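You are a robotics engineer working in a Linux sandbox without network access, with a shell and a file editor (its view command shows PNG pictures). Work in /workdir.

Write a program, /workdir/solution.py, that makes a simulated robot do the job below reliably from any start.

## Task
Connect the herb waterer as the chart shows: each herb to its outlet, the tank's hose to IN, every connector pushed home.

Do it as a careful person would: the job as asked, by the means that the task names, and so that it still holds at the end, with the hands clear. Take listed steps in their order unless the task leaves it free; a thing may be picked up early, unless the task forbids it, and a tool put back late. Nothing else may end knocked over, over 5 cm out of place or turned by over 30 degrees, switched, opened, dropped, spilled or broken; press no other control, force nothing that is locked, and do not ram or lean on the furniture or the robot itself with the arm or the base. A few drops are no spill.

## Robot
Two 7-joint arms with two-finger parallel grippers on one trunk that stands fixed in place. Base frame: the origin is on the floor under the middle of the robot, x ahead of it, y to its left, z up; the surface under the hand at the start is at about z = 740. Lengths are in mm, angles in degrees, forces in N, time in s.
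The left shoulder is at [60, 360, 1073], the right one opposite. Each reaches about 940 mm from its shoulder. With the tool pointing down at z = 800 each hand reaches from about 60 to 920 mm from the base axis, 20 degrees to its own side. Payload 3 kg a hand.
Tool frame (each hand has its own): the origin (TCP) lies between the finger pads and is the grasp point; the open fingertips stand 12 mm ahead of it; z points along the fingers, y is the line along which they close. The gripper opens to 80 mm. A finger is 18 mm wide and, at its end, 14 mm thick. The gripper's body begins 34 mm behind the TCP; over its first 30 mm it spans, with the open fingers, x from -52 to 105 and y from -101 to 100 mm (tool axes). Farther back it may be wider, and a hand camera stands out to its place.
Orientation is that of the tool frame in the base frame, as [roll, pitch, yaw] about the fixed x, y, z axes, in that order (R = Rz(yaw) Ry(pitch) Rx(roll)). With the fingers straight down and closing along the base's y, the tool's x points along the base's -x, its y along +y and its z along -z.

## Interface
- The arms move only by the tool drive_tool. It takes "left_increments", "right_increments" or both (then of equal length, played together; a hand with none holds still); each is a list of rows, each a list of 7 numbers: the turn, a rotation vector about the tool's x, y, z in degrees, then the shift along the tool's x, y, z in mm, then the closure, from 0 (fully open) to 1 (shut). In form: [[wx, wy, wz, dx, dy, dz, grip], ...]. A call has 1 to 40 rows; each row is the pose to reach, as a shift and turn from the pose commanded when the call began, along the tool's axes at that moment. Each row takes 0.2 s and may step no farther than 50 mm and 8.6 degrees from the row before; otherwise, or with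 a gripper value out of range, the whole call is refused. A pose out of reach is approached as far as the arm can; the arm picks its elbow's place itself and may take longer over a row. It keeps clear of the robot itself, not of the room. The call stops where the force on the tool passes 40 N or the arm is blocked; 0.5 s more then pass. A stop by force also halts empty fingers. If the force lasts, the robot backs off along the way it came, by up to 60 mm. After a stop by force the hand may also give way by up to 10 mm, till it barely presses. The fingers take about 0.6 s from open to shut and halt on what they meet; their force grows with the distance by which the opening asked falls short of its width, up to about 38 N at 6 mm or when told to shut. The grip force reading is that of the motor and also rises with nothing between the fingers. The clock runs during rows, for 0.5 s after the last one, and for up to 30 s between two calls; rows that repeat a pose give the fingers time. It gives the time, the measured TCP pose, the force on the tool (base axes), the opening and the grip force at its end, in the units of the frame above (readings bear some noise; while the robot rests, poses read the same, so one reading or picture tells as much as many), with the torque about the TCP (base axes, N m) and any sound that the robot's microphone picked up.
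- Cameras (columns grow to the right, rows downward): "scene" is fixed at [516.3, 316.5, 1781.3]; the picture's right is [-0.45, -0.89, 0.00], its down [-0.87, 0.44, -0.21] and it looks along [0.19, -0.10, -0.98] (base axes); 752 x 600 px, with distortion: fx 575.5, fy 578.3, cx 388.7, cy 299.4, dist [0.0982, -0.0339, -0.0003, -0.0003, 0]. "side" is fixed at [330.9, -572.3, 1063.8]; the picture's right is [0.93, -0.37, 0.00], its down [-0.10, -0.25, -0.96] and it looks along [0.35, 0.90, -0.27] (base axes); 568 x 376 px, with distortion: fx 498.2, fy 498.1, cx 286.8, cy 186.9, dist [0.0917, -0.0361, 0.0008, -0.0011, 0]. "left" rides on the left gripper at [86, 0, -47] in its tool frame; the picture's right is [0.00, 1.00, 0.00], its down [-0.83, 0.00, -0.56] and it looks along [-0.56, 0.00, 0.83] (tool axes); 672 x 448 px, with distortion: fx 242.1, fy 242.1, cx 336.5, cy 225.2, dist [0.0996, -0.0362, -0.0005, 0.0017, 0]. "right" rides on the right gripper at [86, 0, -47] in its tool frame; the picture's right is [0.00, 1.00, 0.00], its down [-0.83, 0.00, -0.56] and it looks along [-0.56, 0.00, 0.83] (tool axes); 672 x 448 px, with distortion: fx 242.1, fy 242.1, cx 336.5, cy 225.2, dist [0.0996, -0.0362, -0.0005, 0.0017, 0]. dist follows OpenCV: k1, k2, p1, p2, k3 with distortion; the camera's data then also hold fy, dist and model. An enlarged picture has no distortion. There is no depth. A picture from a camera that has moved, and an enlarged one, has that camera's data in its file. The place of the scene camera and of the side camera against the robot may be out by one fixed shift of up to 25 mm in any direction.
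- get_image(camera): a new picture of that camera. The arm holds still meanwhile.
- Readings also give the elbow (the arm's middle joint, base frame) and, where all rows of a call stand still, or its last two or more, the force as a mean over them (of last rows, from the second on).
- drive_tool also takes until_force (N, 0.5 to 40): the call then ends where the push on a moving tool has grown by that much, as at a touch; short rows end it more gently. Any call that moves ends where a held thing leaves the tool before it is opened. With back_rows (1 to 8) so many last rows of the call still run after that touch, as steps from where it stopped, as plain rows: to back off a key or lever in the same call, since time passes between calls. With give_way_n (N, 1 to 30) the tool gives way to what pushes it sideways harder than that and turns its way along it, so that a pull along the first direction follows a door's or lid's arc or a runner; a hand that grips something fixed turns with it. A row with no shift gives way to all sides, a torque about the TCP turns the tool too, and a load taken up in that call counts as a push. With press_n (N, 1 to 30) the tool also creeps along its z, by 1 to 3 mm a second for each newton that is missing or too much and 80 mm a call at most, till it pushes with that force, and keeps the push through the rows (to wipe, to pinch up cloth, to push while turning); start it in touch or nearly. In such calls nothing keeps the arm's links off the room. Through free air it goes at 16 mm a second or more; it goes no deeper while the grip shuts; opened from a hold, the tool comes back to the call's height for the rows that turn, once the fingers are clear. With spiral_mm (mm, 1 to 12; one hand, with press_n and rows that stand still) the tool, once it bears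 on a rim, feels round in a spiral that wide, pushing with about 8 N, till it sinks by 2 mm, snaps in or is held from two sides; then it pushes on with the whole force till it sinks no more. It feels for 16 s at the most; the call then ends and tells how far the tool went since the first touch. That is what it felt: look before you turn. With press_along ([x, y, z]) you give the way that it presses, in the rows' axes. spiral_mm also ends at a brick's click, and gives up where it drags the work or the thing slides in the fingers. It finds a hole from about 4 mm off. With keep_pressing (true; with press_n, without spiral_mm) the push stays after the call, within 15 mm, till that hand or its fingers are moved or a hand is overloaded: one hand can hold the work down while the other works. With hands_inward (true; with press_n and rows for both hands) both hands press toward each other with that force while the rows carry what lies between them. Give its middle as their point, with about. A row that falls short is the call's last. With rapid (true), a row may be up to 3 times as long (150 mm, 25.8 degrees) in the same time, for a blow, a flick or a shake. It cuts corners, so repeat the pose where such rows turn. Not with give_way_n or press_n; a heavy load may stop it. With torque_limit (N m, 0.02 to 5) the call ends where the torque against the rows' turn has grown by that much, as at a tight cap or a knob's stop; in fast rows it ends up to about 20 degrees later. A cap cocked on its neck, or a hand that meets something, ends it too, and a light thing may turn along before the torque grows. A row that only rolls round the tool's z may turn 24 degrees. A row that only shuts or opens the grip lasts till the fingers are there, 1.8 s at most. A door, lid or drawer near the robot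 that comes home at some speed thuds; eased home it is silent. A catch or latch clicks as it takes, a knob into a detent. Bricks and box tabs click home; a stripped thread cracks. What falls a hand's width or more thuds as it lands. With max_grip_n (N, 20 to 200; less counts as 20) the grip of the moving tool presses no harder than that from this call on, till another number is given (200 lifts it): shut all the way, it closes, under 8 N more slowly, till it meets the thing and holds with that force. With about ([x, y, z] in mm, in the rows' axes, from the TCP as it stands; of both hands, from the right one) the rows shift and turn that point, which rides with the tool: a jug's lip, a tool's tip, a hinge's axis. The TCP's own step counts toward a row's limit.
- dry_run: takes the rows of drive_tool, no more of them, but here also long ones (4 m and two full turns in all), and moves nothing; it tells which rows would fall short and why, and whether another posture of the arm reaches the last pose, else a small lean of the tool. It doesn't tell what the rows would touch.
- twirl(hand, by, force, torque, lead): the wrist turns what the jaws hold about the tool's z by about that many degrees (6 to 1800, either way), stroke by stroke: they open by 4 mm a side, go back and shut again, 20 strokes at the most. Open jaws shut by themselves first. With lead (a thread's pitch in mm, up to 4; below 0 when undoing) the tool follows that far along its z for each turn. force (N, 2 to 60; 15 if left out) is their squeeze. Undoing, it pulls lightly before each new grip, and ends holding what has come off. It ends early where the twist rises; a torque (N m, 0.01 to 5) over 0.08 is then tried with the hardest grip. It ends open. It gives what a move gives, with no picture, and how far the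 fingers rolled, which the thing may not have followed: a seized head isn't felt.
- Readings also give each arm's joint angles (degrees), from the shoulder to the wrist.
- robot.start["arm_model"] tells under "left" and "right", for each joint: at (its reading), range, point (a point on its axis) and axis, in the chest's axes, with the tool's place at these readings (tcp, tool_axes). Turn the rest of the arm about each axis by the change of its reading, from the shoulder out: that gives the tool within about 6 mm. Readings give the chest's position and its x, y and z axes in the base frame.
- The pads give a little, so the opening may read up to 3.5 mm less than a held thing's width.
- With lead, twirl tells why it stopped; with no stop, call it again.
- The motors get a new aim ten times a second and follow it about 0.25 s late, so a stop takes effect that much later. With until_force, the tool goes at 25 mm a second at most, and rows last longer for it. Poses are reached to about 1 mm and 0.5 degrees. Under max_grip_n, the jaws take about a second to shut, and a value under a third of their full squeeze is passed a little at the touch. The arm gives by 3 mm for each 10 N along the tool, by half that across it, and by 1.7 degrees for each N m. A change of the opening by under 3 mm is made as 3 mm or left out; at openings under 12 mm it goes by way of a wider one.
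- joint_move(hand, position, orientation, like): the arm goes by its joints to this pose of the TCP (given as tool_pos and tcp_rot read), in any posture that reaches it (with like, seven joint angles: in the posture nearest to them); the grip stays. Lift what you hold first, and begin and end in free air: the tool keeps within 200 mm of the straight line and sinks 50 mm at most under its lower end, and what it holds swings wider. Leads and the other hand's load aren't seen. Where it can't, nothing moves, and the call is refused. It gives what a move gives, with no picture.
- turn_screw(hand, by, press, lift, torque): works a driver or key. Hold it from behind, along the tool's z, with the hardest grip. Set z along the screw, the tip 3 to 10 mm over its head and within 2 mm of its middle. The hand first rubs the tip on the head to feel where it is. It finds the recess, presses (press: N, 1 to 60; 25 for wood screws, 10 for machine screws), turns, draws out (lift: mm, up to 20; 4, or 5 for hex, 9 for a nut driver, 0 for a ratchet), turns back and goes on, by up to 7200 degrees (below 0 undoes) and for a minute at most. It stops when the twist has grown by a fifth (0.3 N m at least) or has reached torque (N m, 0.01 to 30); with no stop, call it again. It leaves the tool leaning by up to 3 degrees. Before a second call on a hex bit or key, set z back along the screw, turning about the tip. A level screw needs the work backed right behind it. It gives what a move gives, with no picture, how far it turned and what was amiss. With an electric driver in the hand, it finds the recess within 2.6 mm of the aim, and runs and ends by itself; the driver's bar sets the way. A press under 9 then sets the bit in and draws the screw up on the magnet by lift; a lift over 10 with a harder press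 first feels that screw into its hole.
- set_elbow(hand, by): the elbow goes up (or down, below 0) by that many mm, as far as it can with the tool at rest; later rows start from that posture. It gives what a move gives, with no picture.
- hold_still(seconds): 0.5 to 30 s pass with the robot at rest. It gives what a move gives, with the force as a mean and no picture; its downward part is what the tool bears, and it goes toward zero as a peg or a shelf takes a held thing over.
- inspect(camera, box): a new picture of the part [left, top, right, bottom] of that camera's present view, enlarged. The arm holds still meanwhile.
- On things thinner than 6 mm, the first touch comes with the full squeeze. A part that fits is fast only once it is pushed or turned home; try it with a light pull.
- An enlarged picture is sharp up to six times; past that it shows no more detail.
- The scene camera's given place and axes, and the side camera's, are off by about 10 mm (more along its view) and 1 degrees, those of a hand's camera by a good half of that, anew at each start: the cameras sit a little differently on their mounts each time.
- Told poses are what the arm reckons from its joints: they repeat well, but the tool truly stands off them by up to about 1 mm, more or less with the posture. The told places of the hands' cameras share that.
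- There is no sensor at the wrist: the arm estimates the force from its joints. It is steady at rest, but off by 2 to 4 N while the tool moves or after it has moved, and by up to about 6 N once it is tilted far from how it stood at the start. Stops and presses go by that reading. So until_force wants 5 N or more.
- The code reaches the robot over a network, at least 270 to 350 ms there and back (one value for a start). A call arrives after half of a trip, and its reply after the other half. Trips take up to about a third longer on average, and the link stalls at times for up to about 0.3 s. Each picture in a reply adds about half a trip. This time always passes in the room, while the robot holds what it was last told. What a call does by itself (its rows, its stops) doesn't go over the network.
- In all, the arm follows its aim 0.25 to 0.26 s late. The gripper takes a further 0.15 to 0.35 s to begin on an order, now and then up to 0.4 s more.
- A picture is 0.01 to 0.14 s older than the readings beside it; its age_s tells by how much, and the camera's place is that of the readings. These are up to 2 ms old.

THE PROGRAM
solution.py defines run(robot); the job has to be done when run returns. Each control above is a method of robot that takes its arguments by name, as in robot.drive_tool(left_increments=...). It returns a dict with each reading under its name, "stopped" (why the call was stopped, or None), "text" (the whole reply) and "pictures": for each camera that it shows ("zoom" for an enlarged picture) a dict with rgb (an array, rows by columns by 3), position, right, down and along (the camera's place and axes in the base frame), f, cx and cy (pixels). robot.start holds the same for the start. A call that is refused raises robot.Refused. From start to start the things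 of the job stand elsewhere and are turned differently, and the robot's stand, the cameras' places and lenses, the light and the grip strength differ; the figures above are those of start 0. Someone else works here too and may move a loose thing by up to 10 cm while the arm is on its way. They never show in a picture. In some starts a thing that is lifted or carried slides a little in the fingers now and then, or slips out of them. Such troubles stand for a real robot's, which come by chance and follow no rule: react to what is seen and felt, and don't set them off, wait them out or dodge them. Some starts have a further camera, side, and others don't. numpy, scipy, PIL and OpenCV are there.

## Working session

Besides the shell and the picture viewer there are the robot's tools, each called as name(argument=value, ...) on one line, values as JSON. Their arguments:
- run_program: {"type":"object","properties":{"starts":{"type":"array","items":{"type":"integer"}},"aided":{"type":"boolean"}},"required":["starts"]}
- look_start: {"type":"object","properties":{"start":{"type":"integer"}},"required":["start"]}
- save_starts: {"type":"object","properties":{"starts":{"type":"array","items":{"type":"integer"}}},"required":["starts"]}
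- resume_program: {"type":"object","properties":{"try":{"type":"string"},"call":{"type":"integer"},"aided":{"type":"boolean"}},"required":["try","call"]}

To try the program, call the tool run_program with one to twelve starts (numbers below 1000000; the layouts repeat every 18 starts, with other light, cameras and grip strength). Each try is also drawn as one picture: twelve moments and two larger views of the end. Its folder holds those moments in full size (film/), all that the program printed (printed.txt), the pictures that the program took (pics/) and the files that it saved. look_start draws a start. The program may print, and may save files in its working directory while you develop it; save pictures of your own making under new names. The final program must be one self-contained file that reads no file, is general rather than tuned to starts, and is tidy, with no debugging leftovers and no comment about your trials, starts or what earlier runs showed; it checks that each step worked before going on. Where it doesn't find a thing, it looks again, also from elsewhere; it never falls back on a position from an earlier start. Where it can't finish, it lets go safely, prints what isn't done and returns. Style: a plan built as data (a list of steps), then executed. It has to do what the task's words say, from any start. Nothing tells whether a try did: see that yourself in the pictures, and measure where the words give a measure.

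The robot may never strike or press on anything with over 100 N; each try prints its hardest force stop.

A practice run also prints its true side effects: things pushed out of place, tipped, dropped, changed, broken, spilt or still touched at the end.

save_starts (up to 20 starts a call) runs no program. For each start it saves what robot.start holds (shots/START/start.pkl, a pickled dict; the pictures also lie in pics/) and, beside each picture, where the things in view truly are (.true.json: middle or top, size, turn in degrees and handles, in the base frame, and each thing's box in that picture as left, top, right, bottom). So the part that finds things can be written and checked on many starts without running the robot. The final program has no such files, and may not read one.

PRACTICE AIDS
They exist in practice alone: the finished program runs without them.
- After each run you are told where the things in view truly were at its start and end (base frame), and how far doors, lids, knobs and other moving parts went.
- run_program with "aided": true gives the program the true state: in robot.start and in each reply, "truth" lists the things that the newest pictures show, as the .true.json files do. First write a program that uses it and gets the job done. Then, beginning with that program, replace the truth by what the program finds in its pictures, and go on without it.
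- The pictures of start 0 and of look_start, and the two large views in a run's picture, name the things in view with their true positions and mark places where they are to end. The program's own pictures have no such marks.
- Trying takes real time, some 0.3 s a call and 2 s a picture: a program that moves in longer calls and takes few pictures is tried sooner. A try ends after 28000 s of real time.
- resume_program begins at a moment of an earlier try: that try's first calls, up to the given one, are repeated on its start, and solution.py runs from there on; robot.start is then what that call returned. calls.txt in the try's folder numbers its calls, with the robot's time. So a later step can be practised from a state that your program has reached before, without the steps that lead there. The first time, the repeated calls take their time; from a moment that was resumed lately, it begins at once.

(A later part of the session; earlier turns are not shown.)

View /workdir/tmp/a.png

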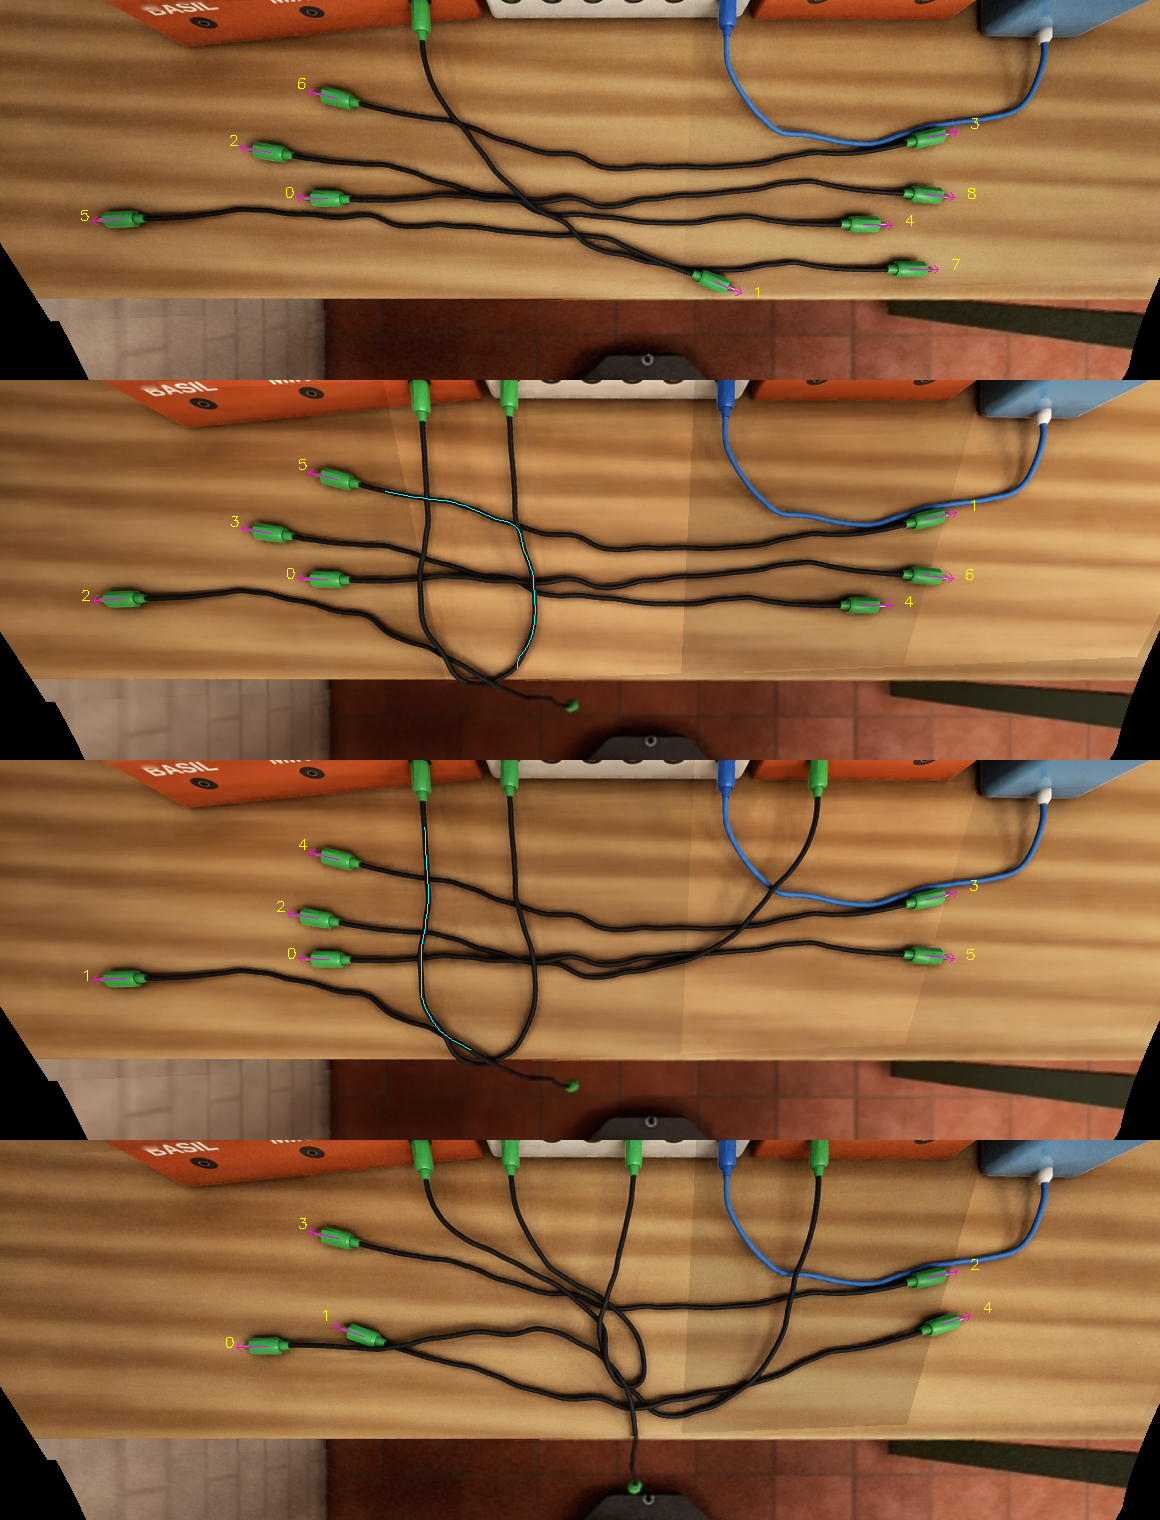

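```bash
cd /workdir && ls && wc -l src/*.py && cat build.sh && cat src/p1_base.py
```

```text
build.sh
dev.py
ex.py
ex0.py
exh.py
exlib.py
geo.py
lg.py
mm.py
mont.py
pics
runs
shots
solution.py
src
start0
sv.py
t1.py
t2.py
tmp
   21 src/dev_head.py
   84 src/dev_tail.py
  346 src/p1_base.py
  167 src/p2_row.py
   96 src/p3_chart.py
  128 src/p4_conn.py
  106 src/p5_survey.py
  141 src/p5_trace.py
  555 src/p6_skills.py
  129 src/p7_plan.py
 1773 total
cd /workdir; cat src/p*.py src/dev_tail.py > solution.py; python -c "import ast;ast.parse(open('solution.py').read())"; python -m pyflakes solution.py 2>/dev/null
"""Connects the herb waterer as its chart shows.

The hand cameras find the sockets and are calibrated on them, and the chart is
read against the labels over the sockets. That gives the plan: one step for
each connector. Every step surveys the table, traces the tubes, takes a
connector, pushes it home and checks that it sits.

Lengths are in mm, angles in degrees, forces in N.
"""
from dataclasses import dataclass, replace
from itertools import islice, product

import cv2
import numpy as np
from scipy import ndimage
from scipy.optimize import least_squares, linear_sum_assignment
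from scipy.spatial.transform import Rotation

# The robot.
SHOULDER = {"left": np.array([60.0, 360.0, 1073.0]), "right": np.array([60.0, -360.0, 1073.0])}
SIDE = {"left": 1.0, "right": -1.0}
CAMERA_IN_TOOL = np.array([86.0, 0.0, -47.0])
FULL_OPENING = 80.0
WRIST_LENGTH, WRIST_OFFSET = 207.0, 88.0
WRIST_MIDDLE, WRIST_RANGE = -32.0, 168.0
LONGEST_STRETCH, FARTHEST_ACROSS = 710.0, 260.0
NOMINAL_TABLE = 740.0

# The equipment.
SOCKET_COUNT = 11
SOCKET_HEIGHT = 40.0
SOCKET_RADIUS = 10.0

UP = np.array([0.0, 0.0, 1.0])


class Trouble(Exception):
    """An action did not work out; the message tells what was seen or felt."""


def unit(vector):
    return vector / np.linalg.norm(vector, axis=-1, keepdims=True)


def wrap(angle):
    return (angle + 180.0) % 360.0 - 180.0


def heading(yaw, pitch=0.0):
    """The unit vector with this bearing and this rise."""
    yaw, pitch = np.radians([yaw, pitch])
    return np.array([np.cos(yaw) * np.cos(pitch), np.sin(yaw) * np.cos(pitch), np.sin(pitch)])


def bearing(vector):
    return float(np.degrees(np.arctan2(vector[1], vector[0])))


def ring(radius, count=32):
    angles = np.linspace(0, 2 * np.pi, count, endpoint=False)
    return radius * np.column_stack([np.cos(angles), np.sin(angles)])


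def disc_kernel(radius):
    size = 2 * int(round(radius)) + 1
    return cv2.getStructuringElement(cv2.MORPH_ELLIPSE, (size, size))


def sample(image, pixels):
    """The image's values at fractional (column, row) places."""
    return ndimage.map_coordinates(image, [pixels[..., 1], pixels[..., 0]], order=1, mode="nearest")


# ---------------------------------------------------------------- pictures

@dataclass
class View:
    """A picture with its camera; the rows of `axes` are its right, down and along."""
    rgb: np.ndarray
    position: np.ndarray
    axes: np.ndarray
    focal: np.ndarray
    centre: np.ndarray
    distortion: np.ndarray

    @classmethod
    def of(cls, picture):
        axes = np.array([picture["right"], picture["down"], picture["along"]], float)
        return cls(np.asarray(picture["rgb"]), np.array(picture["position"], float),
                   Rotation.from_matrix(axes).as_matrix(),
                   np.array([picture["f"], picture.get("fy", picture["f"])], float),
                   np.array([picture["cx"], picture["cy"]], float),
                   np.array(picture.get("dist", np.zeros(5)), float))

    @property
    def size(self):
        return np.array(self.rgb.shape[1::-1])

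    def remounted(self, mount):
        """The view with its camera shifted by mount[:3] and turned by mount[3:], in its own axes."""
        turn = Rotation.from_rotvec(mount[3:], degrees=True).as_matrix()
        return replace(self, position=self.position + mount[:3] @ self.axes, axes=turn.T @ self.axes)

    def project(self, points):
        """The pixels of points; those behind or far beside the camera land outside the picture."""
        local = (np.asarray(points, float) - self.position) @ self.axes.T
        x, y = np.moveaxis(local[..., :2] / np.maximum(local[..., 2:], 1.0), -1, 0)
        k1, k2, p1, p2, k3 = self.distortion
        r2 = np.minimum(x * x + y * y, 2.6)
        gain = 1 + r2 * (k1 + r2 * (k2 + r2 * k3))
        bent = np.stack([x * gain + 2 * p1 * x * y + p2 * (r2 + 2 * x * x),
                         y * gain + 2 * p2 * x * y + p1 * (r2 + 2 * y * y)], -1)
        return np.where(local[..., 2:] > 1.0, bent * self.focal + self.centre, -1e4)

    def rays(self, pixels):
        flat = ((np.asarray(pixels, float) - self.centre) / self.focal).reshape(-1, 1, 2)
        flat = cv2.undistortPoints(flat, np.eye(3), self.distortion).reshape(-1, 2)
        rays = unit(np.column_stack([flat, np.ones(len(flat))]) @ self.axes)
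        return rays.reshape(np.shape(pixels)[:-1] + (3,))

    def on_plane(self, pixels, point, normal=UP):
        rays = self.rays(pixels)
        return self.position + rays * ((point - self.position) @ normal / (rays @ normal))[..., None]

    def shows(self, points, margin=0.0):
        pixels = self.project(points)
        return np.all((pixels >= margin) & (pixels <= self.size - 1 - margin), axis=-1)

    def scale_at(self, point):
        """Pixels per mm at a point."""
        return self.focal[0] / ((point - self.position) @ self.axes[2])

    def resample(self, grid):
        """The picture's colours at a grid of points."""
        pixels = self.project(grid).astype(np.float32)
        return cv2.remap(self.rgb, pixels[..., 0], pixels[..., 1], cv2.INTER_LINEAR)


def plane_grid(origin, right, down, width, height, step):
    """The points of an image that lies in a plane, with `origin` at its top left."""
    across, along = np.arange(0, width, step), np.arange(0, height, step)
    return origin + across[None, :, None] * right + along[:, None, None] * down


def mosaic(views, grid):
    """The colours at a grid of points, each from the last view that shows it, and where any does."""
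    image = np.zeros(grid.shape, np.uint8)
    seen = np.zeros(grid.shape[:2], bool)
    for view in views:
        shown = view.shows(grid, 1.0)
        image[shown] = view.resample(grid)[shown]
        seen |= shown
    return image, seen


# -------------------------------------------------------------------- arms

@dataclass
class Pose:
    """A place of the tool. With all angles 0 the fingers point down and the camera looks along x;
    tilt swings the fingers the way that the camera looks, and roll leans the hand sideways."""
    position: np.ndarray
    yaw: float = 0.0
    tilt: float = 0.0
    roll: float = 0.0

    @property
    def angles(self):
        return np.array([self.yaw, self.tilt, self.roll])

    @property
    def axes(self):
        turn = Rotation.from_euler("ZXY", [self.yaw, self.roll, -self.tilt], degrees=True)
        return turn.as_matrix() @ np.diag([-1.0, 1.0, -1.0])

    def shifted(self, by):
        return replace(self, position=self.position + by)

    def at_height(self, z):
        return self.shifted((z - self.position[2]) * UP)

    def toward(self, other, part):
        return Pose(self.position + part * (other.position - self.position),
                    *(self.angles + part * (other.angles - self.angles)))

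    def to_base(self, points):
        return self.position + np.asarray(points) @ self.axes.T

    def to_tool(self, points):
        return (np.asarray(points) - self.position) @ self.axes


class Link:
    """The robot and its latest readings."""

    def __init__(self, robot):
        self.robot = robot
        self.readings = dict(robot.start)

    def call(self, control, **arguments):
        try:
            reply = getattr(self.robot, control)(**arguments)
        except self.robot.Refused as refusal:
            raise Trouble(f"the robot refused {control}: {refusal}") from refusal
        self.readings.update(reply)
        return reply


class Arm:
    """One arm with its gripper and its camera."""

    def __init__(self, link, name):
        self.link, self.name = link, name
        self.side = SIDE[name]
        self.asked_opening = self.opening
        self.mount = np.zeros(6)
        self.last_yaw = 0.0
        self.first_pose, self.first_view = self.pose, View.of(link.readings["pictures"][name])

    @property
    def pose(self):
        axes = Rotation.from_euler("xyz", self.reading("tcp_rot"), degrees=True).as_matrix()
        yaw, roll, lean = Rotation.from_matrix(axes @ np.diag([-1.0, 1.0, -1.0])).as_euler("ZXY", degrees=True)
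        return Pose(self.reading("tool_pos"), self.last_yaw + wrap(yaw - self.last_yaw), -lean, roll)

    @property
    def opening(self):
        return float(self.reading("opening"))

    @property
    def force(self):
        return self.reading("force")

    def reading(self, what):
        return np.array(self.link.readings[f"{self.name}_{what}"], float)

    def play(self, poses, **options):
        """Drives through poses, one a row, and tells why it stopped early, if it did."""
        for first in range(0, len(poses), 40):
            start, rows = self.pose, []
            for pose in poses[first:first + 40]:
                turn = Rotation.from_matrix(start.axes.T @ pose.axes).as_rotvec(degrees=True)
                row = [*turn, *start.to_tool(pose.position), np.clip(1 - self.asked_opening / FULL_OPENING, 0, 1)]
                rows.append([float(value) for value in row])
            reply = self.link.call("drive_tool", **{f"{self.name}_increments": rows}, **options)
            self.last_yaw = min(poses[first:first + 40],
                                key=lambda pose: abs(wrap(pose.yaw - self.pose.yaw))).yaw
            if reply["stopped"]:
                return reply["stopped"]
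        return None

    def glide(self, *waypoints, speed=200.0, **options):
        """Goes through waypoints, easing in and out, and tells why it stopped early, if it did."""
        path = [self.pose, *waypoints]
        rows_for = [max(np.linalg.norm(b.position - a.position) / (0.2 * speed),
                        np.linalg.norm(b.angles - a.angles) / 7.0, 1e-3) for a, b in zip(path, path[1:])]
        marks = np.concatenate([[0.0], np.cumsum(rows_for)])
        pace = np.ones(int(np.ceil(marks[-1])) + 1)
        pace[[0, -1]] = 0.5
        poses = []
        for mark in np.cumsum(pace) / pace.sum() * marks[-1]:
            leg = min(np.searchsorted(marks, mark) - 1, len(rows_for) - 1)
            poses.append(path[leg].toward(path[leg + 1], (mark - marks[leg]) / rows_for[leg]))
        return self.play(poses + poses[-1:], **options)

    def move(self, *waypoints, speed=200.0, **options):
        """Glides through free air and makes sure of having arrived."""
        stopped = self.glide(*waypoints, speed=speed, **options)
        if stopped:
            raise Trouble(f"the {self.name} hand was stopped: {stopped}")
        if not self.is_at(waypoints[-1], 3.0):
            self.glide(waypoints[-1], speed=speed / 2, **options)
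        if not self.is_at(waypoints[-1], 5.0):
            raise Trouble(f"the {self.name} hand does not reach {np.round(waypoints[-1].position)}")

    def swing(self, pose):
        """Goes by the joints to a pose in free air, into the plain posture with the elbow up."""
        aim, turn = self.aim_and_turn(pose)
        try:
            self.link.call("joint_move", hand=self.name, position=pose.position.tolist(),
                           orientation=Rotation.from_matrix(pose.axes).as_euler("xyz", degrees=True).tolist(),
                           like=[-self.side * aim, 10.0, 0.0, 120.0, 0.0, 45.0, turn])
            self.last_yaw = aim + self.side * turn
        except Trouble as trouble:
            note("swing", trouble)
        pose = replace(pose, yaw=aim + self.side * turn)
        if not self.is_at(pose, 5.0):
            self.move(pose)

    def settle(self, pose, **options):
        """Moves to a pose and takes out what error is left."""
        self.move(pose, speed=80.0, **options)
        if not self.is_at(pose, 0.4):
            self.play([pose] * 3)

    def is_at(self, pose, tolerance):
        now = self.pose
        return (np.linalg.norm(now.position - pose.position) < tolerance
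                and np.linalg.norm(now.angles - pose.angles) < max(tolerance, 1.0))

    def set_opening(self, opening):
        self.asked_opening = opening
        self.play([self.pose] * 3)

    def shift(self, steps, **options):
        """Shifts the tool from where it was last told to be, which under load is not where it is."""
        axes, closure = self.pose.axes, np.clip(1 - self.asked_opening / FULL_OPENING, 0, 1)
        rows = [[0.0, 0.0, 0.0, *map(float, step @ axes), float(closure)] for step in steps]
        return self.link.call("drive_tool", **{f"{self.name}_increments": rows}, **options)["stopped"]

    def aim_and_turn(self, pose):
        """The arm's bearing and the wrist's turn for a pose."""
        aim = bearing(pose.to_base([0.0, 0.0, -WRIST_LENGTH]) - SHOULDER[self.name])
        return aim, float(wrap(self.side * (pose.yaw - aim) - WRIST_MIDDLE) + WRIST_MIDDLE)

    def posture_for(self, pose):
        """The pose with its yaw in the wrist's range, or None if this arm does not reach it."""
        wrist = pose.to_base([0.0, 0.0, -WRIST_LENGTH]) - SHOULDER[self.name]
        lengthwise = wrist @ pose.axes[:, 2]
        stretch = np.hypot(np.sqrt(wrist @ wrist - lengthwise ** 2) - WRIST_OFFSET, lengthwise)
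        aim, turn = self.aim_and_turn(pose)
        if (abs(turn - WRIST_MIDDLE) > WRIST_RANGE or stretch > LONGEST_STRETCH
                or self.side * pose.position[1] < -FARTHEST_ACROSS):
            return None
        return replace(pose, yaw=aim + self.side * turn)

    def strain(self, pose):
        """How awkward a pose is for this arm: its distance, and more near the end of the wrist's turn."""
        return np.linalg.norm(pose.position - SHOULDER[self.name]) + 10 * max(self.aim_and_turn(pose)[1] - 100, 0)

    def corrected(self, picture):
        """A picture of this hand's camera, placed by the tool's reading and the calibrated mount."""
        view = View.of(picture)
        return replace(view, position=self.pose.to_base(CAMERA_IN_TOOL)).remounted(self.mount)

    def look(self):
        return self.corrected(self.link.call("get_image", camera=self.name)["pictures"][self.name])

    def look_at(self, point, zoom):
        """An enlarged picture round a point."""
        turn = self.pose.axes @ self.first_pose.axes.T
        full = replace(self.first_view, position=self.pose.to_base(CAMERA_IN_TOOL), axes=self.first_view.axes @ turn.T)
        half = full.size / zoom / 2
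        middle = np.clip(full.remounted(self.mount).project(point), half, full.size - half)
        box = [int(round(value)) for value in (*(middle - half), *(middle + half))]
        return self.corrected(self.link.call("inspect", camera=self.name, box=box)["pictures"]["zoom"])
```

```bash
cd /workdir && cat src/p2_row.py src/p3_chart.py
```

```text
# ----------------------------------------------------------------- sockets

@dataclass
class Row:
    """The sockets, from left to right, on the common front of the pots and the waterer."""
    sockets: np.ndarray

    def __post_init__(self):
        self.middle = self.sockets.mean(axis=0)
        along = np.linalg.svd((self.sockets - self.middle)[:, :2], full_matrices=False)[2][0]
        self.left = np.append(along, 0.0) * np.sign(along[1])
        self.inward = np.cross(self.left, UP)
        self.yaw = bearing(self.inward)
        self.table = float(np.median(self.sockets[:, 2])) - SOCKET_HEIGHT

    def point(self, out, along, height):
        """The point so far out from the front, left of the row's middle and over the table."""
        foot = np.append(self.middle[:2], self.table)
        return foot - out * self.inward + along * self.left + height * UP

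    def measure(self, points):
        """The inverse of `point`."""
        return (np.asarray(points) - self.point(0, 0, 0)) @ np.array([-self.inward, self.left, UP]).T

    def front_at(self, along):
        """How far out the front really stands here: the boxes need not be quite in line."""
        outs, alongs, _ = self.measure(self.sockets[::-1]).T
        return np.interp(along, alongs, outs)


def spot_sockets(view, table):
    """Rough places of the dark discs that stand upright at the sockets' height."""
    value = cv2.GaussianBlur(view.rgb.max(axis=2), (0, 0), 0.7)
    surround = cv2.morphologyEx(value, cv2.MORPH_CLOSE, disc_kernel(view.focal[0] / 25))
    contours, _ = cv2.findContours((value < 0.55 * surround).astype(np.uint8), cv2.RETR_LIST, cv2.CHAIN_APPROX_NONE)
    level = (table + SOCKET_HEIGHT) * UP
    found = []
    for contour in contours:
        pixels = contour[:, 0].astype(float)
        if len(pixels) < 16 or view.rays(pixels)[:, 2].max() > -0.2:
            continue
        middle, (short, long), _ = cv2.fitEllipse(contour)
        if not abs(cv2.contourArea(contour) / max(np.pi * short * long / 4, 1.0) - 1) < 0.08:
            continue
        place = view.on_plane(np.array(middle), level)
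        rim = view.on_plane(pixels, place, heading(0.0))
        radii = np.linalg.norm(rim - place, axis=1)
        if 7.5 < radii.mean() < 11.5 and radii.std() < 1.8:
            found.append(place)
    return found


def socket_chain(points):
    """Of these points those along the best-filled line across the robot's front, merged, left to right."""
    merged = []
    for point in points:
        if all(np.linalg.norm(point - other) > 20 for other in merged):
            merged.append(point)
    merged, most, chain = np.array(merged).reshape(-1, 3), 0, np.zeros((0, 3))
    for a, b in product(merged, merged):
        if b[1] - a[1] > max(100.0, 1.5 * abs(b[0] - a[0])):
            aside = np.abs((merged - a) @ np.cross(unit(b - a), UP))
            if np.sum(aside < 6) > most:
                most, chain = np.sum(aside < 6), merged[aside < 110]
    chain = chain[np.argsort(-chain[:, 1])]
    return max(np.split(chain, np.flatnonzero(np.diff(chain[:, 1]) < -220) + 1), key=len)


def match_box(sockets, free, discs):
    """The places of a box's sockets that bring its free ones onto the discs seen, by the least move."""
    def cost(places):
        misses = np.linalg.norm(places[free, None] - discs, axis=2).min(axis=1, initial=10.0)
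        return misses.sum() + 0.15 * np.linalg.norm(places - sockets, axis=1).mean()

    turns = [Rotation.from_euler("z", turn, degrees=True) for turn in np.arange(-20, 20.1, 0.5)]
    return min([sockets, *(turn.apply(sockets - sockets[index]) + disc
                           for index, disc, turn in product(free, discs, turns))], key=cost)


def measure_socket(view, row, guess, search=14.0, least_rim=0.85):
    """The middle of the socket near `guess`, on the plane of the front, or None if it is not in plain sight."""
    if not view.shows(guess, 8.0) or unit(guess - view.position) @ row.inward < 0.4:
        return None
    reach, step = SOCKET_RADIUS + 4.0, 0.5
    half = reach + search
    grid = plane_grid(guess + half * (row.left + UP), -row.left, -UP, 2 * half + step, 2 * half + step, step)
    patch = view.resample(grid).max(axis=2).astype(np.float32)
    offsets = np.arange(-reach, reach + step / 2, step)
    template = (np.hypot(*np.meshgrid(offsets, offsets)) > SOCKET_RADIUS).astype(np.float32)
    _, match, _, (column, line) = cv2.minMaxLoc(cv2.matchTemplate(patch, template, cv2.TM_CCOEFF_NORMED))
    if match < 0.55:
        return None
    middle = grid[line + len(offsets) // 2, column + len(offsets) // 2]
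    value = view.rgb.max(axis=2).astype(np.float32)
    spokes = ring(1.0, 48)
    radii = np.arange(6.5, 13.45, 0.1)
    for _ in range(2):
        points = middle + radii[None, :, None] * (spokes @ [row.left, UP])[:, None]
        profiles = sample(value, view.project(points))
        inner, outer = profiles[:, :12].mean(axis=1), profiles[:, -12:].mean(axis=1)
        rise = np.maximum(outer - inner, 1.0)
        edges = radii[-1] + 0.05 - 0.1 * np.clip((profiles - inner[:, None]) / rise[:, None], 0, 1).sum(axis=1)
        good = (rise > 0.6 * np.percentile(rise, 70)) & view.shows(points[:, -1])
        terms = np.column_stack([np.ones(len(spokes)), spokes])
        for limit in (1.0, 0.6):
            if good.mean() < least_rim:
                return None
            circle = np.linalg.lstsq(terms[good], edges[good], rcond=None)[0]
            good &= np.abs(terms @ circle - edges) < limit
        middle = middle + circle[1:] @ [row.left, UP]
    return middle if good.mean() >= least_rim and abs(circle[0] - SOCKET_RADIUS) < 1.5 else None


def adjust_bundle(row, views):
    """Fits the sockets' places and the cameras' mounts to the views, a list for each hand."""
    hands = list(views)
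    mounts, sockets = np.zeros((len(hands), 6)), row.sockets
    for _ in range(3):
        row, sightings = Row(sockets), []
        for hand, mount in enumerate(mounts):
            for view in views[hands[hand]]:
                mounted = view.remounted(mount)
                found = [(index, measure_socket(mounted, row, socket)) for index, socket in enumerate(sockets)]
                found = [(index, place) for index, place in found if place is not None]
                if found:
                    indices, places = zip(*found)
                    sightings.append((hand, view, list(indices), unit(np.array(places) - mounted.position) @ mounted.axes.T))

        def errors(values, start=sockets, sightings=sightings):
            trial_mounts, trial = values[:mounts.size].reshape(-1, 6), values[mounts.size:].reshape(-1, 3)
            misses = [0.01 * (trial - start).ravel(), (trial_mounts * [0.02, 0.02, 0.02, 0.2, 0.2, 0.2]).ravel()]
            for hand, view, indices, rays in sightings:
                mounted = view.remounted(trial_mounts[hand])
                misses.append(np.cross((trial[indices] - mounted.position) @ mounted.axes.T, rays).ravel())
            return np.concatenate(misses)

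        fit = least_squares(errors, np.concatenate([mounts.ravel(), sockets.ravel()]), loss="soft_l1", f_scale=0.5)
        mounts, sockets = fit.x[:mounts.size].reshape(-1, 6), fit.x[mounts.size:].reshape(-1, 3)
    counts = np.bincount([index for sighting in sightings for index in sighting[2]], minlength=len(sockets))
    fewest_views = min(sum(sighting[0] == hand for sighting in sightings) for hand in range(len(hands)))
    if counts.min() < 2 or fewest_views < 5 or np.sqrt(np.mean(fit.fun ** 2)) > 1.0:
        raise Trouble("the views of the sockets do not agree")
    return Row(sockets), dict(zip(hands, mounts))


def follow_box(row, box, free, views):
    """The places of a box's sockets, after it may have slid a little, from views of the free ones."""
    sockets = row.sockets[box]
    rays = []
    for view, index in product(views, free):
        place = measure_socket(view, row, row.sockets[index], least_rim=0.65)
        if place is not None:
            rays.append((box.index(index), view.position, unit(place - view.position)))
    if not rays:
        raise Trouble("the socket is not in sight")
    middle = sockets.mean(axis=0)

    def moved(change):
        return Rotation.from_euler("z", change[3], degrees=True).apply(sockets - middle) + middle + change[:3]

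    def misses(change):
        return np.concatenate([np.cross(moved(change)[index] - eye, ray) for index, eye, ray in rays]
                              + [change * [0.05, 0.02, 0.05, 0.1]])

    return moved(least_squares(misses, np.zeros(4), loss="soft_l1", f_scale=0.5).x)


# ------------------------------------------------------------------- chart

def tint(rgb, colour):
    """How green or blue each pixel is: above 0 on a thing of that colour."""
    red, green, blue = np.moveaxis(rgb.astype(np.float32), -1, 0)
    if colour == "green":
        return (green - np.maximum(red, blue)) / (green + 40) - 0.06
    return (blue - np.maximum(red, 0.9 * green)) / (blue + 40) - 0.2


def words_in(strip, focus):
    """The words in a strip that holds one line of print, left to right, each as its middle column and
    its shape. The slice `focus` tells columns where print is sure to be."""
    grey = cv2.GaussianBlur(strip[..., 1].astype(np.float32), (0, 0), 0.8)
    ink = np.abs(grey - np.median(grey[:, focus]))
    level = 0.5 * np.percentile(ink[len(ink) // 4:-len(ink) // 4, focus], 97)
    _, parts, boxes, _ = cv2.connectedComponentsWithStats((ink > level).astype(np.uint8))
    letters = [part for part, (_, top, _, height, _) in enumerate(boxes)
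               if top > 0 and top + height < len(ink) and height > 0.2 * len(ink)]
    if not letters:
        raise Trouble("a line of print is not legible")
    inked = np.isin(parts, letters)
    columns = np.flatnonzero(inked.any(axis=0))
    words = []
    for word in np.split(columns, np.flatnonzero(np.diff(columns) > 0.36 * np.median(boxes[letters, 3])) + 1):
        lines = np.flatnonzero(inked[:, word].any(axis=1))
        shape = np.minimum(ink, 2 * level)[lines[0]:lines[-1] + 1, word[0]:word[-1] + 1]
        shape = cv2.GaussianBlur(cv2.resize(shape, (72, 24), interpolation=cv2.INTER_AREA), (0, 0), 1.3).ravel()
        words.append((word.mean(), unit(shape - shape.mean())))
    return words


def word_near(strip, column):
    words = words_in(strip, slice(max(column - 40, 0), column + 40))
    return min(words, key=lambda word: abs(word[0] - column))[1]


def read_label(views, socket, left):
    """The shape of the word over a socket whose box's front runs this way."""
    grid = plane_grid(socket + 50 * left + 38 * UP, -left, -UP, 100, 29, 0.4)
    view = max(views, key=lambda view: view.shows(grid[::8, ::8]).mean())
    return word_near(view.resample(grid), grid.shape[1] // 2)


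def chart_symbols(rgb):
    """The ends of the chart's tube symbols, two green blocks joined by a black line, top to bottom."""
    _, _, boxes, middles = cv2.connectedComponentsWithStats((tint(rgb, "green") > 0.1).astype(np.uint8))
    blocks = [(middle, width) for (_, _, width, height, area), middle in zip(boxes[1:], middles[1:])
              if area > max(20, 0.7 * width * height)]
    value = rgb.max(axis=2)
    pairs = []
    for left, width in blocks:
        for right, _ in blocks:
            if 3 * width < right[0] - left[0] < 7 * width and abs(right[1] - left[1]) < 0.3 * width:
                across = np.linspace(left, right, 9)[2:-2, None] + np.outer(np.linspace(-0.4, 0.4, 15), [0, width])
                profile = sample(value, across)
                if np.all(profile.min(axis=1) < 0.7 * profile.max(axis=1)):
                    pairs.append([left, right])
    return np.array(sorted(pairs, key=lambda pair: pair[0][1]))


def chart_words(view):
    """The shapes of the words that the chart joins: (herb, outlet) for each tube, and the hose's inlet."""
    rgb = cv2.rotate(view.rgb, cv2.ROTATE_180)
    symbols = chart_symbols(rgb)
    if 2 * len(symbols) + 1 != SOCKET_COUNT:
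        raise Trouble("the chart is not in plain sight")
    pitch, left, right = 72, 340, 512
    ideal = np.array([[(column, pitch * (line + 1.5)) for column in (left, right)] for line in range(len(symbols))])
    warp, _ = cv2.findHomography(symbols.reshape(-1, 2), ideal.reshape(-1, 2))
    sheet = cv2.warpPerspective(rgb, warp, (right + 320, pitch * (len(symbols) + 3)), borderMode=cv2.BORDER_REPLICATE)
    blue = (tint(sheet[:, right - 12:right + 12], "blue") > 0).mean(axis=1) > 0.7
    if not blue.any():
        raise Trouble("the chart's line for the hose is not in plain sight")

    def strip(middle):
        return sheet[max(int(middle) - pitch // 2, 0):int(middle) + pitch // 2]

    tubes = [(word_near(strip(middle)[:, :left - 30], left - 190),
              words_in(strip(middle)[:, right + 30:], slice(20, 180))[-1][1]) for middle in ideal[:, 0, 1]]
    return tubes, word_near(strip(np.median(np.flatnonzero(blue)))[:, right + 30:], 50)


def read_chart(chart_view, label_views, row):
    """The sockets that the chart joins: (pot, outlet) for each tube, and the hose's inlet."""
    tubes, inlet = chart_words(chart_view)
    words = np.array([word for pair in tubes for word in pair] + [inlet])
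    runs = unit(-np.diff(row.sockets, axis=0) * [1, 1, 0])
    likeness = np.array([np.max([words @ read_label(label_views, socket, left) for left in runs[max(k - 1, 0):k + 1]], axis=0)
                         for k, socket in enumerate(row.sockets)]).T
    _, sockets = linear_sum_assignment(likeness, maximize=True)
    if np.any(sockets != likeness.argmax(axis=1)) or likeness.max(axis=1).min() < 0.55:
        raise Trouble("the chart's words do not match the labels")
    return [tuple(pair) for pair in sockets[:-1].reshape(-1, 2).tolist()], int(sockets[-1])
```

```bash
cd /workdir && cat src/p4_conn.py src/p5_survey.py
```

```text
# -------------------------------------------------------------- connectors

# A connector's outline as (place along its axis, half its width): an eight-sided body and a boot.
BODY = [(-13.8, 6.3), (-12.5, 7.5), (12.3, 7.5), (14.0, 6.7)]
BOOT = [(-22.0, 3.7), (-13.8, 4.5)]
FRONT, TAIL, PIN_LENGTH, HALF_WIDTH = 14.0, -22.0, 8.0, 7.5
TUBE_RADIUS = 3.0


@dataclass(eq=False)
class Connector:
    """The pose of a connector: the middle of its body and the way its pin points."""
    colour: str
    position: np.ndarray
    yaw: float
    pitch: float = 0.0
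    roll: float = 0.0

    @property
    def axis(self):
        return heading(self.yaw, self.pitch)

    def point(self, along):
        return self.position + along * self.axis

    def hulls(self):
        """The corners of the body and those of the boot."""
        turn = Rotation.from_euler("ZYX", [self.yaw, -self.pitch, self.roll + 22.5], degrees=True).as_matrix()
        octagon = ring(1 / np.cos(np.pi / 8), 8)
        return [self.position + np.vstack([np.column_stack([np.full(8, along), half * octagon])
                                           for along, half in part]) @ turn.T for part in (BODY, BOOT)]


def outlines(connector, view):
    """The convex outlines of body and boot in a picture, as corners and outward normals."""
    result = []
    for hull in connector.hulls():
        pixels = view.project(hull)
        corners = pixels[cv2.convexHull(pixels.astype(np.float32), returnPoints=False)[:, 0]]
        sides = np.roll(corners, -1, axis=0) - corners
        result.append((corners, sides[:, ::-1] * [1, -1] / np.maximum(np.linalg.norm(sides, axis=1), 1e-9)[:, None]))
    return result


def outside_by(shapes, pixels):
    """How far pixels lie outside the outlines; below 0 inside."""
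    return np.min([(pixels @ normals.T - (corners * normals).sum(axis=1)).max(axis=1)
                   for corners, normals in shapes], axis=0)


def find_edges(connector, view, tints, reach):
    """Where the colour really ends near the connector's outline, which of these places border on
    something dark that may hide it, and how many places were tried."""
    scale, shapes = view.scale_at(connector.position), outlines(connector, view)
    points, normals = [], []
    for corners, outward in shapes:
        for start, end, normal in zip(corners, np.roll(corners, -1, axis=0), outward):
            count = int(np.linalg.norm(end - start) / scale + 0.5)
            points += [start + (end - start) * (k + 0.5) / count for k in range(count)]
            normals += [normal] * count
    points, normals = np.array(points), np.array(normals)
    free = outside_by(shapes, points) > -0.1 * scale
    points, normals = points[free], normals[free]
    offsets = np.linspace(-reach, reach, 41) * scale
    profiles = sample(tints, points[:, None] + offsets[None, :, None] * normals[:, None])
    ends = (profiles[:, :-1] > 0) & (profiles[:, 1:] <= 0)
    nearest = np.where(ends, np.abs(offsets[:-1]), np.inf).argmin(axis=1)
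    each = np.arange(len(points))
    before, after = profiles[each, nearest], profiles[each, nearest + 1]
    shift = offsets[nearest] + (offsets[1] - offsets[0]) * before / np.maximum(before - after, 1e-6)
    edges = points + shift[:, None] * normals
    kept = ends.any(axis=1) & np.all((edges > 2) & (edges < view.size - 3), axis=1)
    if connector.colour == "blue":
        hose = view.project([connector.point(TAIL - back) for back in range(0, 12)])
        kept &= np.linalg.norm(edges[:, None] - hose, axis=2).min(axis=1) > (TUBE_RADIUS + 2.5) * scale
    value = view.rgb.max(axis=2)
    beyond = sample(value, edges + normals * max(scale, 2.5))
    within = np.median(sample(value, edges - normals * 1.5 * scale))
    return edges[kept], (beyond < 0.45 * within)[kept], len(points)


def fit_connector(guess, views, slack, reach=4.0):
    """The connector's pose that fits its outline in the views, and the part of the outline that
    agrees. `slack` tells how far it may be from the guess: along and across its axis, in height,
    and in yaw, pitch and roll."""
    ahead = heading(guess.yaw)
    frame = np.array([ahead, np.cross(UP, ahead), UP])

    def moved(change):
        return Connector(guess.colour, guess.position + change[:3] @ frame,
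                         *(np.array([guess.yaw, guess.pitch, guess.roll]) + change[3:]))

    views = [view for view in views if view.shows(guess.position)]
    if not views:
        return guess, 0.0
    tints = [tint(cv2.GaussianBlur(view.rgb, (0, 0), 0.7), guess.colour) for view in views]
    change, agreeing = np.zeros(6), 0.0
    for width in (reach, reach, 2.0, 1.5):
        found = [find_edges(moved(change), view, image, width) for view, image in zip(views, tints)]

        def misses(trial, found=found):
            parts = []
            for view, (edges, hidden, _) in zip(views, found):
                miss = outside_by(outlines(moved(trial), view), edges) / view.scale_at(guess.position)
                parts.append(np.where(hidden & (miss < 0), 0.15 * miss, miss))
            return np.concatenate(parts)

        change = least_squares(lambda trial: np.concatenate([misses(trial), 0.5 * trial / slack]), change,
                               loss="soft_l1", f_scale=0.3, x_scale=[1, 1, 1, 4, 4, 8], max_nfev=12).x
        agreeing = np.sum(np.abs(misses(change)) < 0.8) / sum(tried for *_, tried in found)
    return moved(change), float(agreeing)


def gap_at_socket(view, home):
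    """How far a connector stands off its socket, seen from above, or None if it is not in the socket.
    The gap shows as a wider band of the socket's dark disc over the connector's front edge."""
    socket, beside = home.point(FRONT), heading(home.yaw + 90)
    heights = np.arange(14.0, -12.0, -0.1)
    strip = view.resample(socket + heights[:, None, None] * UP + np.linspace(-2, 2, 15)[:, None] * beside).mean(axis=1)
    slopes = ndimage.gaussian_filter1d(strip, 4, axis=0, order=1)
    rim = slopes[:70].sum(axis=1).argmin()
    front = rim + 15 + (slopes[:, 1 if home.colour == "green" else 2] - slopes[:, 0])[rim + 15:-45].argmax()
    if tint(strip[front + 10:front + 40], home.colour).min() < 0.03:
        return None
    sight = socket - view.position
    return (heights[rim] - heights[front] - SOCKET_RADIUS + BODY[-1][1] + 0.1) * (sight @ home.axis) / -sight[2]


# ------------------------------------------------------------------ survey

class Survey:
    """The table in front of the sockets as a map, 1 mm a pixel, made of views from one place."""

    def __init__(self, views, row, plugged):
        self.views, self.row, self.eye = views, row, views[0].position
        self.grid = plane_grid(row.point(-20, 580, TUBE_RADIUS), -row.left, -row.inward, 1160, 380, 1.0)
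        self.rgb, self.seen = mosaic(views, self.grid)
        self.dark, self.middles = tube_maps(self.rgb)
        out, along, _ = np.moveaxis(row.measure(self.grid), -1, 0)
        self.edge = self.find_edge()
        self.on_table = self.seen & (out > row.front_at(along) + 2) & (out < self.edge + 15)
        self.beyond = self.seen & (out > self.edge + 2)
        self.connectors = self.spot("green", plugged) + self.spot("blue", plugged)[:1]
        self.cords = (self.dark > 0.8) | (tint(self.rgb, "blue") > 0.1)
        for connector in self.connectors:
            self.cords &= (self.dark > 0.8) | (cv2.dilate(self.silhouette(connector), disc_kernel(2)) == 0)

    def find_edge(self):
        """How far out the table ends: the strongest change of colour that runs all along the row."""
        first = 200
        profile = np.median(self.rgb[first:-20, 200:-200].astype(np.float32), axis=1)
        line = first + np.abs(ndimage.gaussian_filter1d(profile, 1.5, axis=0, order=1)).sum(axis=1).argmax()
        return self.row.measure(self.grid[line, 0])[0]

    def cords_at(self, points):
        """How many of these points lie under a tube or the hose."""
        columns, lines = np.round(self.pixels(points)).astype(int).T
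        return int(self.cords[np.clip(lines, 0, len(self.cords) - 1), np.clip(columns, 0, self.cords.shape[1] - 1)].sum())

    def pixels(self, points):
        """Where points appear in the map."""
        rays = np.asarray(points) - self.eye
        points = self.eye + rays * (self.grid[0, 0, 2] - self.eye[2]) / rays[..., 2:]
        return (points - self.grid[0, 0]) @ np.array([-self.row.left, -self.row.inward]).T

    def points(self, pixels, height=TUBE_RADIUS):
        """The points so high over the table that appear at these pixels."""
        rays = self.grid[0, 0] + np.asarray(pixels) @ [-self.row.left, -self.row.inward] - self.eye
        return self.eye + rays * (self.row.table + height - self.eye[2]) / rays[..., 2:]

    def silhouette(self, connector, corner=(0, 0), shape=None):
        """The connector's shape in the map, or in the part of it with this corner and shape."""
        image = np.zeros(shape or self.seen.shape, np.uint8)
        for hull in connector.hulls():
            corners = np.round(16 * (self.pixels(hull) - corner)).astype(np.int32)
            cv2.fillConvexPoly(image, cv2.convexHull(corners), 1, shift=4)
        return image

    def spot(self, colour, plugged):
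        """The loose connectors of a colour, the plainest first."""
        coloured = (tint(cv2.GaussianBlur(self.rgb, (0, 0), 0.7), colour) > 0) & self.on_table
        evidence = np.where(coloured, 1.0, np.where(self.dark > 0.5, 0.0, -1.0)).astype(np.float32)
        for connector in plugged:
            evidence[cv2.dilate(self.silhouette(connector), disc_kernel(4)) > 0] = 0.0
        evidence, found = np.pad(evidence, 60, constant_values=-1.0), []
        crowding = cv2.blur((evidence > 0).astype(np.float32), (13, 13))
        while crowding.max() > 0.45 and len(found) < SOCKET_COUNT + 3:
            line, column = np.unravel_index(crowding.argmax(), crowding.shape)
            match, guess = self.best_template(colour, evidence[line - 60:line + 61, column - 60:column + 61],
                                              np.array([column, line]) - 60)
            crowding[line - 6:line + 7, column - 6:column + 7] = 0.0
            if match < 0.42:
                continue
            connector, agreeing = fit_connector(guess, self.sharpest(guess.position), [3, 3, 0.2, 8, 2, 3])
            connector = connector if agreeing > 0.35 else guess
            explained = np.pad(cv2.dilate(self.silhouette(connector), disc_kernel(1)), 60) > 0
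            evidence[explained], crowding[explained] = -0.3, 0.0
            found.append((match, connector))
        return [connector for _, connector in sorted(found, key=lambda entry: -entry[0])]

    def best_template(self, colour, evidence, pixel):
        """The lying connector that best explains the evidence round a pixel of the map, and how well."""
        best = (-1.0, None)
        for yaw in range(0, 360, 10):
            trial = Connector(colour, self.points(pixel, HALF_WIDTH), yaw)
            body = self.silhouette(trial, pixel - 42, (85, 85))
            template = ((1.25 * body - 0.25 * cv2.dilate(body, disc_kernel(2))) / body.sum()).astype(np.float32)
            _, match, _, place = cv2.minMaxLoc(cv2.matchTemplate(evidence, template, cv2.TM_CCORR))
            trial.position = self.points(pixel + np.array(place) - 18, HALF_WIDTH)
            if colour == "green":
                behind, ahead = (sample(self.dark, self.pixels([trial.point(way * along) for along in range(25, 36)]))
                                 for way in (-1, 1))
                match += 0.12 * (behind.mean() - ahead.mean())
            if match > best[0]:
                best = (match, trial)
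        return best

    def sharpest(self, point):
        """The best view of a point, in a list; an empty one if there is none."""
        views = [view for view in self.views if view.shows(point, 30 * view.scale_at(point))]
        return sorted(views, key=lambda view: view.focal[0])[-1:]


def tube_maps(rgb):
    """How much each pixel looks like black tube, and like the sheen along its middle, from 0 to 1."""
    smooth = cv2.GaussianBlur(rgb, (0, 0), 0.7)
    value = smooth.max(axis=2)
    surround = cv2.blur(cv2.morphologyEx(value, cv2.MORPH_CLOSE, disc_kernel(16)), (9, 9)).astype(np.float32)
    dark = np.clip((0.5 - value / (surround + 1)) / 0.22, 0.0, 1.0).astype(np.float32)
    inside = np.minimum(cv2.GaussianBlur(dark, (0, 0), 1.3) / 0.85, 1.0)
    ridge = cv2.morphologyEx(smooth[..., 2], cv2.MORPH_TOPHAT, disc_kernel(2)) / (0.03 * surround + 1)
    return dark, inside * (0.9 + 0.1 * np.minimum(ridge, 1.0))
```

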